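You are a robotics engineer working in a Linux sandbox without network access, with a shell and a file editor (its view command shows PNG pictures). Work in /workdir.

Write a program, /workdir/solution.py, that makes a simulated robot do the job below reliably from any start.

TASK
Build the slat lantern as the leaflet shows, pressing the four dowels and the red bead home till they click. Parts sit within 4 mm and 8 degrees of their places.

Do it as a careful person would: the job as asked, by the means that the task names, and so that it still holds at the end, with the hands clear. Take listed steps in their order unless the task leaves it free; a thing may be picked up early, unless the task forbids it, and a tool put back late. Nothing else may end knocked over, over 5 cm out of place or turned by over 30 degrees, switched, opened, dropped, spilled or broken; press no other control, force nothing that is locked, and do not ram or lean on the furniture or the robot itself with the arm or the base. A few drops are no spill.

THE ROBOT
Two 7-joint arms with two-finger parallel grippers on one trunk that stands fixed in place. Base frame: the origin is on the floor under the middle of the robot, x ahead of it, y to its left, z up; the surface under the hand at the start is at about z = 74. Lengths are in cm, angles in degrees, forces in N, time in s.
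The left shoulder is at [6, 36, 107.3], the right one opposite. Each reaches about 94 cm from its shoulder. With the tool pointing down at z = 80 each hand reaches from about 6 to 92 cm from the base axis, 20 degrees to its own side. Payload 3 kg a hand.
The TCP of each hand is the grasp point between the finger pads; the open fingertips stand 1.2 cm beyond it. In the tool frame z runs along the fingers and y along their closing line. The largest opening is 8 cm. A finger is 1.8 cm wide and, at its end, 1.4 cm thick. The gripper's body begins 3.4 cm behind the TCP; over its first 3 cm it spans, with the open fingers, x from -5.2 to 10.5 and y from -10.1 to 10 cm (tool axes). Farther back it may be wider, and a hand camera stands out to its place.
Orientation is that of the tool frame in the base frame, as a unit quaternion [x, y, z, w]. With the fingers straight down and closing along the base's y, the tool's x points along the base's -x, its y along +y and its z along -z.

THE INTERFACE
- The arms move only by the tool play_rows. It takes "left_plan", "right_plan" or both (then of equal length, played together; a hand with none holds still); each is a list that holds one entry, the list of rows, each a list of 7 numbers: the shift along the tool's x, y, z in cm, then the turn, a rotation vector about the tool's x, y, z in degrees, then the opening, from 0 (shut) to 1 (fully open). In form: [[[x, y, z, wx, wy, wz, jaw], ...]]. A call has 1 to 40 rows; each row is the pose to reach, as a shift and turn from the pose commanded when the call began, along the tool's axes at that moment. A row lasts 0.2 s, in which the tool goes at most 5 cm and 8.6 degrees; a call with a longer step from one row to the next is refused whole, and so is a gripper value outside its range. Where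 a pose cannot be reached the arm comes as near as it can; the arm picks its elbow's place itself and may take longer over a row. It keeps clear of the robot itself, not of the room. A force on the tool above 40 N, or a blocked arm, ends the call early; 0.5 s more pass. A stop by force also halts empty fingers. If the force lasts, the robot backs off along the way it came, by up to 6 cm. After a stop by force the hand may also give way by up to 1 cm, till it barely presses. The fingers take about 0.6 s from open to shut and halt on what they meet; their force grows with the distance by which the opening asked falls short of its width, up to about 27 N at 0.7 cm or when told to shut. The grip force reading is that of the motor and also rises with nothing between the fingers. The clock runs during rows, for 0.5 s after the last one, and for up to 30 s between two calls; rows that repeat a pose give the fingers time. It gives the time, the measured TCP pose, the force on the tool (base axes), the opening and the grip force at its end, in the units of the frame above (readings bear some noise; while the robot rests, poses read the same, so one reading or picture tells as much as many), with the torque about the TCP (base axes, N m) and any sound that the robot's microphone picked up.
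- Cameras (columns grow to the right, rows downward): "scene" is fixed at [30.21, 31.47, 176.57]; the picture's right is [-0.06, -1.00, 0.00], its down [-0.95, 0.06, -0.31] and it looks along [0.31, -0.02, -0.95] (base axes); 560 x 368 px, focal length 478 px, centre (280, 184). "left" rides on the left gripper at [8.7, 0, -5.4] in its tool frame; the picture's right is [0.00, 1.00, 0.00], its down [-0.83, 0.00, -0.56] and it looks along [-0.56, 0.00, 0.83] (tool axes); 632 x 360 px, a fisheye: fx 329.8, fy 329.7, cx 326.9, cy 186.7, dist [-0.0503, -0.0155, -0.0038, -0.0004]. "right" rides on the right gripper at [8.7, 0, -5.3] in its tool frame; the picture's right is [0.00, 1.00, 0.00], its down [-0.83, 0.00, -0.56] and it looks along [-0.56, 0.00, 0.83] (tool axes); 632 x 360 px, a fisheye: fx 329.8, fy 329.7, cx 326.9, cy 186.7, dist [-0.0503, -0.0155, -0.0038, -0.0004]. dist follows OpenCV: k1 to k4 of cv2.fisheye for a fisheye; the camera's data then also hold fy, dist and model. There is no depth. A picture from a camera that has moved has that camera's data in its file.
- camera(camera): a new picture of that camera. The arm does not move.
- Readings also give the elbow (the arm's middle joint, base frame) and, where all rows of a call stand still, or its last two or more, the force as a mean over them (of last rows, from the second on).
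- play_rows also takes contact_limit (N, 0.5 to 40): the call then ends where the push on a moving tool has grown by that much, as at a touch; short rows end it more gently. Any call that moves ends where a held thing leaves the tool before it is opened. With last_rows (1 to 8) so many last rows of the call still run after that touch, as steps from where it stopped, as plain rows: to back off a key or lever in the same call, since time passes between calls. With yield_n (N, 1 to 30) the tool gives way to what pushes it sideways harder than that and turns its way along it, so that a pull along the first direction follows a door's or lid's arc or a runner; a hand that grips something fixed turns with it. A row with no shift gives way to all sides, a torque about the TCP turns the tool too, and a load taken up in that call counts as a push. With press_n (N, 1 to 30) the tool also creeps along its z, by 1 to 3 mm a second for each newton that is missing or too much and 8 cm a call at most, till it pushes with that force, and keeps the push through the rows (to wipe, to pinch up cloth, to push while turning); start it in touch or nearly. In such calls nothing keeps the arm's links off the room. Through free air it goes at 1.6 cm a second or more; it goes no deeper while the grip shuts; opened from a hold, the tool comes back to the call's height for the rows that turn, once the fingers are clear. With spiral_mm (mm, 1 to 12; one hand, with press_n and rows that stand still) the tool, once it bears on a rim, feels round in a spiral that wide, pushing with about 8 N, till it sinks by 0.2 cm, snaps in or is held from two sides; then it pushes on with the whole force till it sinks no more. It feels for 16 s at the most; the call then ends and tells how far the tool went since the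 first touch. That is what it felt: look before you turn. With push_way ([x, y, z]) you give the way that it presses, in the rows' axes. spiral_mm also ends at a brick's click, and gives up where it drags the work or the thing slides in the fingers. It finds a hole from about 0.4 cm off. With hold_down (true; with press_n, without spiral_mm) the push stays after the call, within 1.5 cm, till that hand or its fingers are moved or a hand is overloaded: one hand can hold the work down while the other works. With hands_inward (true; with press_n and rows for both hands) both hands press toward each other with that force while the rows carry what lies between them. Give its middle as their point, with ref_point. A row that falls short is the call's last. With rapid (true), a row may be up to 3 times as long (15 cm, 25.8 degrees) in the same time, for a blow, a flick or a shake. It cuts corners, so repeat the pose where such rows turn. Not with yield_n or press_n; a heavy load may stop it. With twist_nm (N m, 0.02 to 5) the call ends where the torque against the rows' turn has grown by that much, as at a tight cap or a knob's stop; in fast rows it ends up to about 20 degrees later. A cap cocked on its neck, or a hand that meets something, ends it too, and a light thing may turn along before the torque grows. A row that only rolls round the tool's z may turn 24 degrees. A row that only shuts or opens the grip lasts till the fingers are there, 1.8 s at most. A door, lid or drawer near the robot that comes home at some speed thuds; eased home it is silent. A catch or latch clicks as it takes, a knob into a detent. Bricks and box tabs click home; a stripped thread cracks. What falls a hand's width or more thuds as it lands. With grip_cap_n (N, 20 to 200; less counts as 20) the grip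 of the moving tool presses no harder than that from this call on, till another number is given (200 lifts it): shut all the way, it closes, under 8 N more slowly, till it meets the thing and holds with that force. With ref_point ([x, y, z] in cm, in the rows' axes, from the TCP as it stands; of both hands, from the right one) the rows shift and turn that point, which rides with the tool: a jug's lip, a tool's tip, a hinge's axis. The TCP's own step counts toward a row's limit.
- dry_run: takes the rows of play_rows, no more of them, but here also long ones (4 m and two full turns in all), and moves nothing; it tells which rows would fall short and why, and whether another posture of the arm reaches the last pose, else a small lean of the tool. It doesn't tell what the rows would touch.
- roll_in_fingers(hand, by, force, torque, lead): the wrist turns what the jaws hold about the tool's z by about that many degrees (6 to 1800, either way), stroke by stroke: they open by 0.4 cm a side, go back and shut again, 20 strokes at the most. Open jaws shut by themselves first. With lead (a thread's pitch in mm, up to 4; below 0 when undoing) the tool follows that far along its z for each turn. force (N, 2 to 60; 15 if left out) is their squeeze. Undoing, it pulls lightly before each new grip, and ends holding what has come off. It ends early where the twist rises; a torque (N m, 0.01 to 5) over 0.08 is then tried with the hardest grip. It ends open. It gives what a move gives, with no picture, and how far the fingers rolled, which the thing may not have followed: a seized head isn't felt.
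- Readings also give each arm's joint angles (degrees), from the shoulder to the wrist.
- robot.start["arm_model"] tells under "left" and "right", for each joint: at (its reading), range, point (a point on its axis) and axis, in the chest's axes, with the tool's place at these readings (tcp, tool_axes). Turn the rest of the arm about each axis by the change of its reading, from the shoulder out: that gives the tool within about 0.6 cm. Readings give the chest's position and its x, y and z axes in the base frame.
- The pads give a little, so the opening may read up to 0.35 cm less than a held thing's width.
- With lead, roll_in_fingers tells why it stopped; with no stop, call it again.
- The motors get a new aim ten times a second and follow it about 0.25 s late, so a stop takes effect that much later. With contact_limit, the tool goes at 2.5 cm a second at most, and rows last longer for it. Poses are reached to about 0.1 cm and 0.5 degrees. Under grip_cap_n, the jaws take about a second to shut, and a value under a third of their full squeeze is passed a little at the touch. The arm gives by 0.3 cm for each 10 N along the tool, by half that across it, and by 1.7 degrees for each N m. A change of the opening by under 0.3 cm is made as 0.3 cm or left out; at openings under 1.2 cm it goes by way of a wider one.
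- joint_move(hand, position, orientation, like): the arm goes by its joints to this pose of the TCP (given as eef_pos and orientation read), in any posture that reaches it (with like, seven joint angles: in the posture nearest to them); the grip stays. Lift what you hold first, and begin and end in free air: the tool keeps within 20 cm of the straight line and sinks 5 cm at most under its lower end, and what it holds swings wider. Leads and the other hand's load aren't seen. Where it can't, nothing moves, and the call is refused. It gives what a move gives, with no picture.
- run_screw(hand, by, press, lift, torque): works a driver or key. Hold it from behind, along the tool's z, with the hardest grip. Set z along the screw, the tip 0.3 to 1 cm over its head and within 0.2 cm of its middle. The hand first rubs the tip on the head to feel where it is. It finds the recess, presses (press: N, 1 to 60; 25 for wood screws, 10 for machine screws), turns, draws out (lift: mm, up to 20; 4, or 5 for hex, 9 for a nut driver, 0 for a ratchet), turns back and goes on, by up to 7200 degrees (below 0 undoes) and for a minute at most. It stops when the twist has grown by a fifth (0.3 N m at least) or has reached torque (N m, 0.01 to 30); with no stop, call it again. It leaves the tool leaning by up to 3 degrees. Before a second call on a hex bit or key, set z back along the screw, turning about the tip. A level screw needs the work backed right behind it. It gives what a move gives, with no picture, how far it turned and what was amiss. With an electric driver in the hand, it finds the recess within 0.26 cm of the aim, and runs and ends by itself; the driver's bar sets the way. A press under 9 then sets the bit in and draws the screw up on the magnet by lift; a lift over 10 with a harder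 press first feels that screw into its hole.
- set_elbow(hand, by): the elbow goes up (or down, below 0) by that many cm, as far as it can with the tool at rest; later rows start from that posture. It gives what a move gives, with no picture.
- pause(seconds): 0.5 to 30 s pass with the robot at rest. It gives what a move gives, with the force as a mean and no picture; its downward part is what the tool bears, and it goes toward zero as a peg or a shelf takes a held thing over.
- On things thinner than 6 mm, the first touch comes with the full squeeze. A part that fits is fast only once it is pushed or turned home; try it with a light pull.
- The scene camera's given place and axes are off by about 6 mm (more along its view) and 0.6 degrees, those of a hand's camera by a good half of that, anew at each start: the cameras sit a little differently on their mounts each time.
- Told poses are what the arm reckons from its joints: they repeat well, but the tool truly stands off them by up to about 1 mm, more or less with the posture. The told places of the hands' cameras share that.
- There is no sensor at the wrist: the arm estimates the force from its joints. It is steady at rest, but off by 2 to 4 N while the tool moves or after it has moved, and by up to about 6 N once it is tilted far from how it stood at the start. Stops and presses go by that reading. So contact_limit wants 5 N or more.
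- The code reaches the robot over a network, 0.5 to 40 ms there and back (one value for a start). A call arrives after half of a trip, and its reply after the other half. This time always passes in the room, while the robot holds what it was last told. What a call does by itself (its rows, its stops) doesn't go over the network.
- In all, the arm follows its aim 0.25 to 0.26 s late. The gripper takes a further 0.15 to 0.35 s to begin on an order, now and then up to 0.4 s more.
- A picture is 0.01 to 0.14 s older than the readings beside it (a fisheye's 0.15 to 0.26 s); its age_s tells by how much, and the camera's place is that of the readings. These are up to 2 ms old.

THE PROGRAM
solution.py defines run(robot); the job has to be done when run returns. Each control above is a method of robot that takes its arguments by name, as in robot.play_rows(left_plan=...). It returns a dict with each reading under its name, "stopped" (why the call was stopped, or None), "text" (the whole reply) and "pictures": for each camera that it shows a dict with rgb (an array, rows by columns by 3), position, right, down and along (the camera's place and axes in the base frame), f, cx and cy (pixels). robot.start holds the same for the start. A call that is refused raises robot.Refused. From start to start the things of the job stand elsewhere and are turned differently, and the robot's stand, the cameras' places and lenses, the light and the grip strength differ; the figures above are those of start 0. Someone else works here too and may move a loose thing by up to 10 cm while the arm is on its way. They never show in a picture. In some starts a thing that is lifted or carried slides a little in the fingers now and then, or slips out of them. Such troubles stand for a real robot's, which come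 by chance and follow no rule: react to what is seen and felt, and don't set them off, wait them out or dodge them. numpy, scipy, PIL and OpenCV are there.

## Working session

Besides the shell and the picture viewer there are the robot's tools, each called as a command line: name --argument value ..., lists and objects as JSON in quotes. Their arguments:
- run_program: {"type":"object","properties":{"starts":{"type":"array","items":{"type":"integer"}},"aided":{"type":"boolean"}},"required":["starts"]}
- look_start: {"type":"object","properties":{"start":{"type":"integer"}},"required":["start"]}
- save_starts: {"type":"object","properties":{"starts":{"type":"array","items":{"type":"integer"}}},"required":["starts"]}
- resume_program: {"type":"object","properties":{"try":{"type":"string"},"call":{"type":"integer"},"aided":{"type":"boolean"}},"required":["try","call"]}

Start 0 reads:
time_s: 0.0
left_eef_pos: [42.74, 51.7, 102.61]
left_orientation: [0.0, 1.0, 0.0, 0.0]
left_wrist_force: [0.0, 0.0, 0.0]
left_ft_torque: [0.0, 0.0, 0.0]
left_width: 8.0
left_finger_force: 0.1
left_joint angles: [-24.3, -22.7, 1.1, 149.4, 0.5, 53.3, -23.6]
left_elbow: [1.88, 34.0, 139.59]
right_eef_pos: [57.34, 0.48, 103.07]
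right_orientation: [0.001, 1.0, 0.0, -0.001]
right_wrist_force: [0.0, 0.0, 0.0]
right_ft_torque: [0.0, 0.0, 0.0]
right_width: 8.0
right_finger_force: 0.1
right_joint angles: [30.9, 16.1, 5.0, 103.3, -1.6, 60.8, 36.5]
right_elbow: [19.91, -26.81, 135.38]
chest position: [0.01, 0.01, 107.31]
chest axes: [[1.0, 0.0, 0.0], [0.0, 1.0, 0.0], [0.0, 0.0, 1.0]]
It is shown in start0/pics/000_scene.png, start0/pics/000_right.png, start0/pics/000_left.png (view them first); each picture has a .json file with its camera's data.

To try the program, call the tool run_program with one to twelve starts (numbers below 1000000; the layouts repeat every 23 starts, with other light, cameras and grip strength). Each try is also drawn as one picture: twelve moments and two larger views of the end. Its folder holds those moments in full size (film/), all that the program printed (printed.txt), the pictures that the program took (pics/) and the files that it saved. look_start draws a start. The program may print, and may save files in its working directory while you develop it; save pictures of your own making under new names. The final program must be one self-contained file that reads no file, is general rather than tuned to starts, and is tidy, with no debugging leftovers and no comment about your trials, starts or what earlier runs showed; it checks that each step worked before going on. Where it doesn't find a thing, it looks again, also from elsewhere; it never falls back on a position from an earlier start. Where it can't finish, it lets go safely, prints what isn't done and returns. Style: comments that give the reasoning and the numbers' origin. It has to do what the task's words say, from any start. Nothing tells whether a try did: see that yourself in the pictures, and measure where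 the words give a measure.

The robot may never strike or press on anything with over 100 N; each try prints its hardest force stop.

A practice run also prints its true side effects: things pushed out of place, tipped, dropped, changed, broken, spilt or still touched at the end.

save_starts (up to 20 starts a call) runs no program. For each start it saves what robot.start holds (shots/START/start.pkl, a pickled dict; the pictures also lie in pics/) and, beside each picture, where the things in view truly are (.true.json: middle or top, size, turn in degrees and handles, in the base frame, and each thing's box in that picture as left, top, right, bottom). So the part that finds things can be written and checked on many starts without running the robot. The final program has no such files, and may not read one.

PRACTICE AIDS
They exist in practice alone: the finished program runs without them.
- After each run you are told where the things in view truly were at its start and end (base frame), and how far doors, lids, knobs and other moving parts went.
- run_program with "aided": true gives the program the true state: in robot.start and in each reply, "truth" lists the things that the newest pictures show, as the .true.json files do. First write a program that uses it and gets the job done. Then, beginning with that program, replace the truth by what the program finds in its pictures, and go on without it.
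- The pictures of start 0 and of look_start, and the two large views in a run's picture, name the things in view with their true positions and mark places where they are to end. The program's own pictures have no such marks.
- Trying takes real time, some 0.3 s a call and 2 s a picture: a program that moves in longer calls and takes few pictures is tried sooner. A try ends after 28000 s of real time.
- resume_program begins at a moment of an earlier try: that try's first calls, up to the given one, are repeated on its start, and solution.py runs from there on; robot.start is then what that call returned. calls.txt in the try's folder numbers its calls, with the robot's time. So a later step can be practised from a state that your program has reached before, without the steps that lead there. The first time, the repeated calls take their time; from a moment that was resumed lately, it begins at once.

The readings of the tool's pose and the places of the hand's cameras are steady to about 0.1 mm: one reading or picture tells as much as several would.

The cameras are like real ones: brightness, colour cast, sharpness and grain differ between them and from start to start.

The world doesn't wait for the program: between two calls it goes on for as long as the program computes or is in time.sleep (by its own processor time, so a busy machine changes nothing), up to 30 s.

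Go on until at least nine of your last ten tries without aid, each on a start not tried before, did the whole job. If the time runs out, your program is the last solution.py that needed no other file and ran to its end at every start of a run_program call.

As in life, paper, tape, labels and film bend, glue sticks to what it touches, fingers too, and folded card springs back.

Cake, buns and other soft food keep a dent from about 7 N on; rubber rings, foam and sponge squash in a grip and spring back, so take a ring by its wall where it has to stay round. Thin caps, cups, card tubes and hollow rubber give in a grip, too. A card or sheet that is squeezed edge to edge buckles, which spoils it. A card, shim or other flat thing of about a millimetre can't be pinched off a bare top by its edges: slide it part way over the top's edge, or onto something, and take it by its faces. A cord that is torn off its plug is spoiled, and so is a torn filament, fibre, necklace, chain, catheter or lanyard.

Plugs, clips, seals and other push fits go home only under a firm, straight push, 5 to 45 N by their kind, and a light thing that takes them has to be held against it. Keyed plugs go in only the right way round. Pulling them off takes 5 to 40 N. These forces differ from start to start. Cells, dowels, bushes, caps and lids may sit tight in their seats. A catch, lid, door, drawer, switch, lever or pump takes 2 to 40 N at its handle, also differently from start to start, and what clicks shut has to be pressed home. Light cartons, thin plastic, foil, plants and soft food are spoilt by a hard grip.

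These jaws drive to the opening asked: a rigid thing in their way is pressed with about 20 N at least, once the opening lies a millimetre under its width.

```bash
cd /workdir; ls -laR . | head -50; cat start0/pics/*.json; nproc; free -g; python3 -V
```

```text
.:
total 16
drwxr-xr-x  4 agent agent 4096 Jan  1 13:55 .
drwxr-xr-x 22 root  root  4096 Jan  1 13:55 ..
drwxr-xr-x  2 agent agent 4096 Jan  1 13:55 pics
drwxr-xr-x  3 agent agent 4096 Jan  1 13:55 start0

./pics:
total 8
drwxr-xr-x 2 agent agent 4096 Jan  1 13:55 .
drwxr-xr-x 4 agent agent 4096 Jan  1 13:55 ..

./start0:
total 12
drwxr-xr-x 3 agent agent 4096 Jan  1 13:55 .
drwxr-xr-x 4 agent agent 4096 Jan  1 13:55 ..
drwxr-xr-x 2 agent agent 4096 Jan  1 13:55 pics

./start0/pics:
total 976
drwxr-xr-x 2 agent agent   4096 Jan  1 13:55 .
drwxr-xr-x 3 agent agent   4096 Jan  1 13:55 ..
-rw-r--r-- 1 agent agent    273 Jan  1  1970 000_left.json
-rw-r--r-- 1 agent agent 350119 Jan  1  1970 000_left.png
-rw-r--r-- 1 agent agent    272 Jan  1  1970 000_right.json
-rw-r--r-- 1 agent agent 325057 Jan  1  1970 000_right.png
-rw-r--r-- 1 agent agent    195 Jan  1  1970 000_scene.json
-rw-r--r-- 1 agent agent 295628 Jan  1  1970 000_scene.png
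{"position": [34.13, 51.76, 107.89], "right": [0.0017, 1.0, 0.0007], "down": [0.8273, -0.0018, 0.5617], "along": [0.5617, -0.0004, -0.8273], "f": 329.8, "cx": 326.9, "cy": 186.7, "fy": 329.7, "dist": [-0.0503, -0.0155, -0.0038, -0.0004], "model": "fisheye", "age_s": 0.227}{"position": [48.73, 0.51, 108.37], "right": [0.0034, 1.0, 0.0001], "down": [0.8279, -0.0029, 0.5608], "along": [0.5608, -0.0019, -0.8279], "f": 329.8, "cx": 326.9, "cy": 186.7, "fy": 329.7, "dist": [-0.0503, -0.0155, -0.0038, -0.0004], "model": "fisheye", "age_s": 0.231}{"position": [30.21, 31.47, 176.57], "right": [-0.0626, -0.998, 0.0], "down": [-0.9491, 0.0595, -0.3093], "along": [0.3087, -0.0194, -0.951], "f": 478.5, "cx": 280.0, "cy": 184.0, "age_s": 0.107}2
               total        used        free      shared  buff/cache   available
Mem:               3           0           3           0           0           3
Swap:              0           0           0
Python 3.13.15
```

View /workdir/start0/pics/000_scene.png

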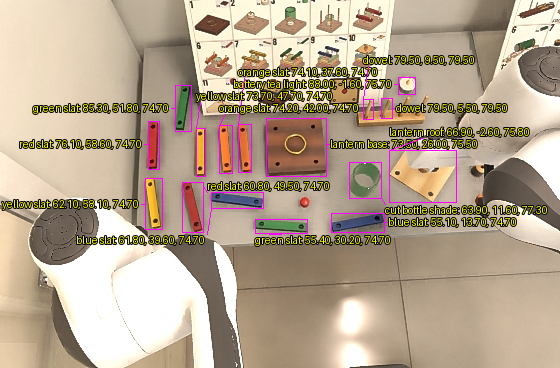

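View /workdir/start0/pics/000_right.png

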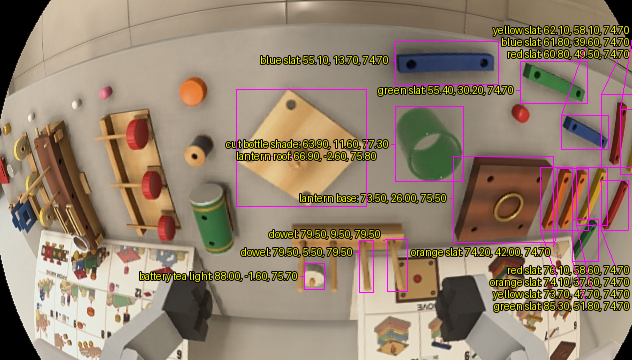

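View /workdir/start0/pics/000_left.png

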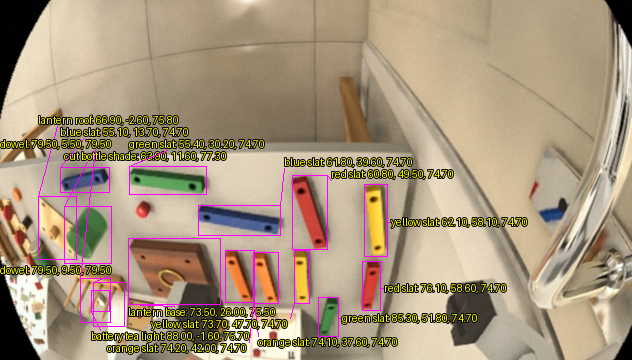

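save_starts --starts '[0,1,2,3,4,5,6,7,8,9,10,11,12,13,14,15,16,17,18,19]'

```text
shots/0: start.pkl, pics/000_scene.true.json, pics/000_right.true.json, pics/000_left.true.json
shots/1: start.pkl, pics/000_scene.true.json, pics/000_right.true.json, pics/000_left.true.json
shots/2: start.pkl, pics/000_scene.true.json, pics/000_right.true.json, pics/000_left.true.json
shots/3: start.pkl, pics/000_scene.true.json, pics/000_right.true.json, pics/000_left.true.json
shots/4: start.pkl, pics/000_scene.true.json, pics/000_right.true.json, pics/000_left.true.json
shots/5: start.pkl, pics/000_scene.true.json, pics/000_right.true.json, pics/000_left.true.json
shots/6: start.pkl, pics/000_scene.true.json, pics/000_right.true.json, pics/000_left.true.json
shots/7: start.pkl, pics/000_scene.true.json, pics/000_right.true.json, pics/000_left.true.json
shots/8: start.pkl, pics/000_scene.true.json, pics/000_right.true.json, pics/000_left.true.json
shots/9: start.pkl, pics/000_scene.true.json, pics/000_right.true.json, pics/000_left.true.json
shots/10: start.pkl, pics/000_scene.true.json, pics/000_right.true.json, pics/000_left.true.json
shots/11: start.pkl, pics/000_scene.true.json, pics/000_right.true.json, pics/000_left.true.json
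shots/12: start.pkl, pics/000_scene.true.json, pics/000_right.true.json, pics/000_left.true.json
shots/13: start.pkl, pics/000_scene.true.json, pics/000_right.true.json, pics/000_left.true.json
shots/14: start.pkl, pics/000_scene.true.json, pics/000_right.true.json, pics/000_left.true.json
shots/15: start.pkl, pics/000_scene.true.json, pics/000_right.true.json, pics/000_left.true.json
shots/16: start.pkl, pics/000_scene.true.json, pics/000_right.true.json, pics/000_left.true.json
shots/17: start.pkl, pics/000_scene.true.json, pics/000_right.true.json, pics/000_left.true.json
shots/18: start.pkl, pics/000_scene.true.json, pics/000_right.true.json, pics/000_left.true.json
shots/19: start.pkl, pics/000_scene.true.json, pics/000_right.true.json, pics/000_left.true.json
```

save_starts --starts '[20,21,22]'

```text
shots/20: start.pkl, pics/000_scene.true.json, pics/000_right.true.json, pics/000_left.true.json
shots/21: start.pkl, pics/000_scene.true.json, pics/000_right.true.json, pics/000_left.true.json
shots/22: start.pkl, pics/000_scene.true.json, pics/000_right.true.json, pics/000_left.true.json
```

```bash
cd /workdir; ls shots/0 shots/0/pics; cat shots/0/pics/000_scene.true.json; echo; cat shots/0/pics/000_right.true.json; python3 -c "
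import pickle
s=pickle.load(open('shots/0/start.pkl','rb'))
for k,v in s.items():
    if k!='pictures': print(k,v)
for k,v in s['pictures'].items(): print(k,{a:(b if a!='rgb' else b.shape) for a,b in v.items()})
"; pip list 2>/dev/null
```

```text
shots/0:
pics
start.pkl

shots/0/pics:
000_left.json
000_left.png
000_left.true.json
000_right.json
000_right.png
000_right.true.json
000_scene.json
000_scene.png
000_scene.true.json
{"time_s": 0.0, "things": [{"name": "lantern base", "centre": [73.5, 26.0, 75.5], "size": [12.8, 12.8, 3.1], "yaw": -90.0, "tilt": 0, "foot_top_z": [74.0, 77.1], "box": [266, 118, 326, 176]}, {"name": "battery tea light", "centre": [88.0, -1.6, 75.7], "size": [3.8, 3.8, 3.5], "yaw": -119.0, "tilt": 0, "foot_top_z": [74.0, 77.5], "box": [398, 77, 415, 94]}, {"name": "cut bottle shade", "centre": [63.9, 11.6, 77.3], "size": [5.9, 5.9, 6.6], "yaw": -73.0, "tilt": 0, "foot_top_z": [74.0, 80.6], "box": [349, 162, 381, 198]}, {"name": "red slat", "centre": [60.8, 49.5, 74.7], "size": [11.2, 1.8, 1.5], "yaw": 13.0, "tilt": 0, "foot_top_z": [74.0, 75.5], "box": [182, 182, 203, 232]}, {"name": "red slat", "centre": [76.1, 58.6, 74.7], "size": [11.2, 1.8, 1.5], "yaw": 0.0, "tilt": 0, "foot_top_z": [74.0, 75.5], "box": [148, 121, 159, 169]}, {"name": "orange slat", "centre": [74.1, 37.6, 74.7], "size": [11.2, 1.8, 1.5], "yaw": -176.0, "tilt": 0, "foot_top_z": [74.0, 75.5], "box": [238, 124, 251, 172]}, {"name": "orange slat", "centre": [74.2, 42.0, 74.7], "size": [11.2, 1.8, 1.5], "yaw": 4.0, "tilt": 0, "foot_top_z": [74.0, 75.5], "box": [219, 125, 232, 173]}, {"name": "yellow slat", "centre": [62.1, 58.1, 74.7], "size": [11.2, 1.8, 1.5], "yaw": 9.0, "tilt": 0, "foot_top_z": [74.0, 75.5], "box": [145, 178, 162, 229]}, {"name": "yellow slat", "centre": [73.7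, 47.7, 74.7], "size": [11.2, 1.8, 1.5], "yaw": 0.0, "tilt": 0, "foot_top_z": [74.0, 75.5], "box": [196, 128, 205, 176]}, {"name": "green slat", "centre": [55.4, 30.2, 74.7], "size": [11.2, 1.8, 1.5], "yaw": -97.0, "tilt": 0, "foot_top_z": [74.0, 75.5], "box": [255, 219, 307, 233]}, {"name": "green slat", "centre": [85.3, 51.8, 74.7], "size": [11.2, 1.8, 1.5], "yaw": -8.0, "tilt": 0, "foot_top_z": [74.0, 75.5], "box": [175, 85, 191, 131]}, {"name": "blue slat", "centre": [61.8, 39.6, 74.7], "size": [11.2, 1.8, 1.5], "yaw": 79.0, "tilt": 0, "foot_top_z": [74.0, 75.5], "box": [211, 192, 263, 208]}, {"name": "blue slat", "centre": [55.1, 13.7, 74.7], "size": [11.2, 1.8, 1.5], "yaw": 97.0, "tilt": 0, "foot_top_z": [74.0, 75.5], "box": [331, 213, 384, 232]}, {"name": "lantern roof", "centre": [66.9, -2.6, 75.8], "size": [11.2, 11.2, 3.6], "yaw": -39.0, "tilt": 0, "foot_top_z": [74.0, 77.6], "box": [389, 150, 456, 202]}, {"name": "dowel", "centre": [79.5, 9.5, 79.5], "size": [0.8, 0.8, 10.2], "yaw": -180.0, "tilt": 0, "foot_top_z": [74.4, 84.6], "box": [363, 99, 373, 119]}, {"name": "dowel", "centre": [79.5, 5.5, 79.5], "size": [0.8, 0.8, 10.2], "yaw": -180.0, "tilt": 0, "foot_top_z": [74.4, 84.6], "box": [381, 98, 392, 118]}]}
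{"time_s": 0.0, "things": [{"name": "lantern base", "centre": [73.5, 26.0, 75.5], "size": [12.8, 12.8, 3.1], "yaw": -90.0, "tilt": 0, "foot_top_z": [74.0, 77.1], "box": [453, 156, 553, 242]}, {"name": "battery tea light", "centre": [88.0, -1.6, 75.7], "size": [3.8, 3.8, 3.5], "yaw": -119.0, "tilt": 0, "foot_top_z": [74.0, 77.5], "box": [304, 263, 324, 289]}, {"name": "cut bottle shade", "centre": [63.9, 11.6, 77.3], "size": [5.9, 5.9, 6.6], "yaw": -73.0, "tilt": 0, "foot_top_z": [74.0, 80.6], "box": [395, 106, 463, 181]}, {"name": "red slat", "centre": [60.8, 49.5, 74.7], "size": [11.2, 1.8, 1.5], "yaw": 13.0, "tilt": 0, "foot_top_z": [74.0, 75.5], "box": [601, 94, 633, 167]}, {"name": "red slat", "centre": [76.1, 58.6, 74.7], "size": [11.2, 1.8, 1.5], "yaw": 0.0, "tilt": 0, "foot_top_z": [74.0, 75.5], "box": [601, 180, 628, 230]}, {"name": "orange slat", "centre": [74.1, 37.6, 74.7], "size": [11.2, 1.8, 1.5], "yaw": -176.0, "tilt": 0, "foot_top_z": [74.0, 75.5], "box": [540, 167, 572, 230]}, {"name": "orange slat", "centre": [74.2, 42.0, 74.7], "size": [11.2, 1.8, 1.5], "yaw": 4.0, "tilt": 0, "foot_top_z": [74.0, 75.5], "box": [557, 168, 588, 230]}, {"name": "yellow slat", "centre": [62.1, 58.1, 74.7], "size": [11.2, 1.8, 1.5], "yaw": 9.0, "tilt": 0, "foot_top_z": [74.0, 75.5], "box": [620, 109, 649, 174]}, {"name": "yellow slat", "centre": [73.7, 47.7, 74.7], "size": [11.2, 1.8, 1.5], "yaw": 0.0, "tilt": 0, "foot_top_z": [74.0, 75.5], "box": [576, 167, 607, 225]}, {"name": "green slat", "centre": [55.4, 30.2, 74.7], "size": [11.2, 1.8, 1.5], "yaw": -97.0, "tilt": 0, "foot_top_z": [74.0, 75.5], "box": [520, 61, 587, 103]}, {"name": "green slat", "centre": [85.3, 51.8, 74.7], "size": [11.2, 1.8, 1.5], "yaw": -8.0, "tilt": 0, "foot_top_z": [74.0, 75.5], "box": [572, 219,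 598, 261]}, {"name": "blue slat", "centre": [61.8, 39.6, 74.7], "size": [11.2, 1.8, 1.5], "yaw": 79.0, "tilt": 0, "foot_top_z": [74.0, 75.5], "box": [561, 115, 608, 149]}, {"name": "blue slat", "centre": [55.1, 13.7, 74.7], "size": [11.2, 1.8, 1.5], "yaw": 97.0, "tilt": 0, "foot_top_z": [74.0, 75.5], "box": [395, 41, 498, 84]}, {"name": "lantern roof", "centre": [66.9, -2.6, 75.8], "size": [11.2, 11.2, 3.6], "yaw": -39.0, "tilt": 0, "foot_top_z": [74.0, 77.6], "box": [236, 89, 366, 206]}, {"name": "dowel", "centre": [79.5, 9.5, 79.5], "size": [0.8, 0.8, 10.2], "yaw": -180.0, "tilt": 0, "foot_top_z": [74.4, 84.6], "box": [387, 239, 407, 291]}, {"name": "dowel", "centre": [79.5, 5.5, 79.5], "size": [0.8, 0.8, 10.2], "yaw": -180.0, "tilt": 0, "foot_top_z": [74.4, 84.6], "box": [359, 240, 373, 292]}]}stopped None
text time_s: 0.0
left_eef_pos: [42.74, 51.7, 102.61]
left_orientation: [0.0, 1.0, 0.0, 0.0]
left_wrist_force: [0.0, 0.0, 0.0]
left_ft_torque: [0.0, 0.0, 0.0]
left_width: 8.0
left_finger_force: 0.1
left_joint angles: [-24.3, -22.7, 1.1, 149.4, 0.5, 53.3, -23.6]
left_elbow: [1.88, 34.0, 139.59]
right_eef_pos: [57.34, 0.48, 103.07]
right_orientation: [0.001, 1.0, 0.0, -0.001]
right_wrist_force: [0.0, 0.0, 0.0]
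right_ft_torque: [0.0, 0.0, 0.0]
right_width: 8.0
right_finger_force: 0.1
right_joint angles: [30.9, 16.1, 5.0, 103.3, -1.6, 60.8, 36.5]
right_elbow: [19.91, -26.81, 135.38]
chest position: [0.01, 0.01, 107.31]
chest axes: [[1.0, 0.0, 0.0], [0.0, 1.0, 0.0], [0.0, 0.0, 1.0]]
time_s 0.0
left_eef_pos [42.74, 51.7, 102.61]
left_orientation [0.0, 1.0, 0.0, 0.0]
left_wrist_force [0.0, 0.0, 0.0]
left_ft_torque [0.0, 0.0, 0.0]
left_width 8.0
left_finger_force 0.1
left_joint angles [-24.3, -22.7, 1.1, 149.4, 0.5, 53.3, -23.6]
left_elbow [1.88, 34.0, 139.59]
right_eef_pos [57.34, 0.48, 103.07]
right_orientation [0.001, 1.0, 0.0, -0.001]
right_wrist_force [0.0, 0.0, 0.0]
right_ft_torque [0.0, 0.0, 0.0]
right_width 8.0
right_finger_force 0.1
right_joint angles [30.9, 16.1, 5.0, 103.3, -1.6, 60.8, 36.5]
right_elbow [19.91, -26.81, 135.38]
chest position [0.01, 0.01, 107.31]
chest axes [[1.0, 0.0, 0.0], [0.0, 1.0, 0.0], [0.0, 0.0, 1.0]]
arm_model {'left': {'at': [-24.26, -22.69, 1.09, 149.39, 0.52, 53.3, -23.58], 'range': [[-164.0, 164.0], [-99.0, 99.0], [-164.0, 164.0], [6.0, 174.0], [-164.0, 164.0], [-33.0, 179.0], [-209.0, 119.0]], 'point': [[6.0, 36.0, 0.0], [6.0, 36.0, 0.0], [-5.11, 30.99, 29.15], [1.89, 33.97, 32.34], [34.66, 48.18, 16.0], [34.66, 48.18, 16.0], [42.73, 51.7, 5.3]], 'axis': [[0.0, 0.0, -1.0], [-0.4108, 0.9117, 0.0], [0.3517, 0.1585, -0.9226], [-0.3947, 0.9188, 0.0073], [-0.7349, -0.3205, 0.5976], [-0.3997, 0.9167, 0.0001], [0.0, -0.0001, 1.0]], 'slides': [False, False, False, False, False, False, False], 'tcp': [42.73, 51.7, -4.7], 'tool_axes': [[-1.0, 0.0003, 0.0], [0.0003, 1.0, 0.0001], [0.0, 0.0001, -1.0]]}, 'right': {'at': [30.88, 16.11, 4.96, 103.25, -1.56, 60.77, 36.53], 'range': [[-164.0, 164.0], [-99.0, 99.0], [-164.0, 164.0], [6.0, 174.0], [-164.0, 164.0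], [-33.0, 179.0], [-209.0, 119.0]], 'point': [[6.0, -36.0, 0.0], [6.0, -36.0, 0.0], [13.53, -31.5, 30.36], [19.94, -26.83, 28.08], [50.27, -4.74, 16.48], [50.27, -4.74, 16.48], [57.34, 0.48, 5.77]], 'axis': [[0.0, 0.0, 1.0], [-0.5133, 0.8582, 0.0], [0.2382, 0.1425, 0.9607], [-0.5827, 0.8124, 0.024], [0.7017, 0.5178, -0.4894], [-0.5936, 0.8047, 0.0002], [-0.0011, -0.0005, -1.0]], 'slides': [False, False, False, False, False, False, False], 'tcp': [57.33, 0.48, -4.23], 'tool_axes': [[-1.0, 0.0019, 0.0011], [0.0019, 1.0, -0.0005], [-0.0011, -0.0005, -1.0]]}}
scene {'position': array([ 30.21,  31.47, 176.57]), 'right': array([-0.0626, -0.998 ,  0.    ]), 'down': array([-0.9491,  0.0595, -0.3093]), 'along': array([ 0.3087, -0.0194, -0.951 ]), 'f': 478.5, 'cx': 280.0, 'cy': 184.0, 'age_s': 0.107, 'rgb': (368, 560, 3)}
right {'position': array([ 48.73,   0.51, 108.37]), 'right': array([3.4e-03, 1.0e+00, 1.0e-04]), 'down': array([ 0.8279, -0.0029,  0.5608]), 'along': array([ 0.5608, -0.0019, -0.8279]), 'f': 329.8, 'cx': 326.9, 'cy': 186.7, 'fy': 329.7, 'dist': array([-0.0503, -0.0155, -0.0038, -0.0004]), 'model': 'fisheye', 'age_s': 0.231, 'rgb': (360, 632, 3)}
left {'position': array([ 34.13,  51.76, 107.89]), 'right': array([1.7e-03, 1.0e+00, 7.0e-04]), 'down': array([ 0.8273, -0.0018,  0.5617]), 'along': array([ 5.617e-01, -4.000e-04, -8.273e-01]), 'f': 329.8, 'cx': 326.9, 'cy': 186.7, 'fy': 329.7, 'dist': array([-0.0503, -0.0155, -0.0038, -0.0004]), 'model': 'fisheye', 'age_s': 0.227, 'rgb': (360, 632, 3)}
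```

```bash
cd /workdir; mkdir -p v; python3 -c "
from PIL import Image
im=Image.open('shots/0/pics/000_scene.png'); im.resize((1680,1104),Image.LANCZOS).save('v/a.png')
W=Image.new('RGB',(560*3,368*4))
for i in range(12):
    W.paste(Image.open(f'shots/{i}/pics/000_scene.png'),((i%3)*560,(i//3)*368))
W.save('v/b.png')
W=Image.new('RGB',(560*3,368*4))
for i in range(11):
    W.paste(Image.open(f'shots/{i+12}/pics/000_scene.png'),((i%3)*560,(i//3)*368))
W.save('v/c.png')
"; python3 -c "import numpy,scipy,cv2,PIL;print(numpy.__version__,scipy.__version__,cv2.__version__,PIL.__version__)"; python3 -c "import matplotlib"
```

```text
2.3.5 1.16.1 4.12.0 12.3.0Traceback (most recent call last):
  File "<string>", line 1, in <module>
    import matplotlib
ModuleNotFoundError: No module named 'matplotlib'
```

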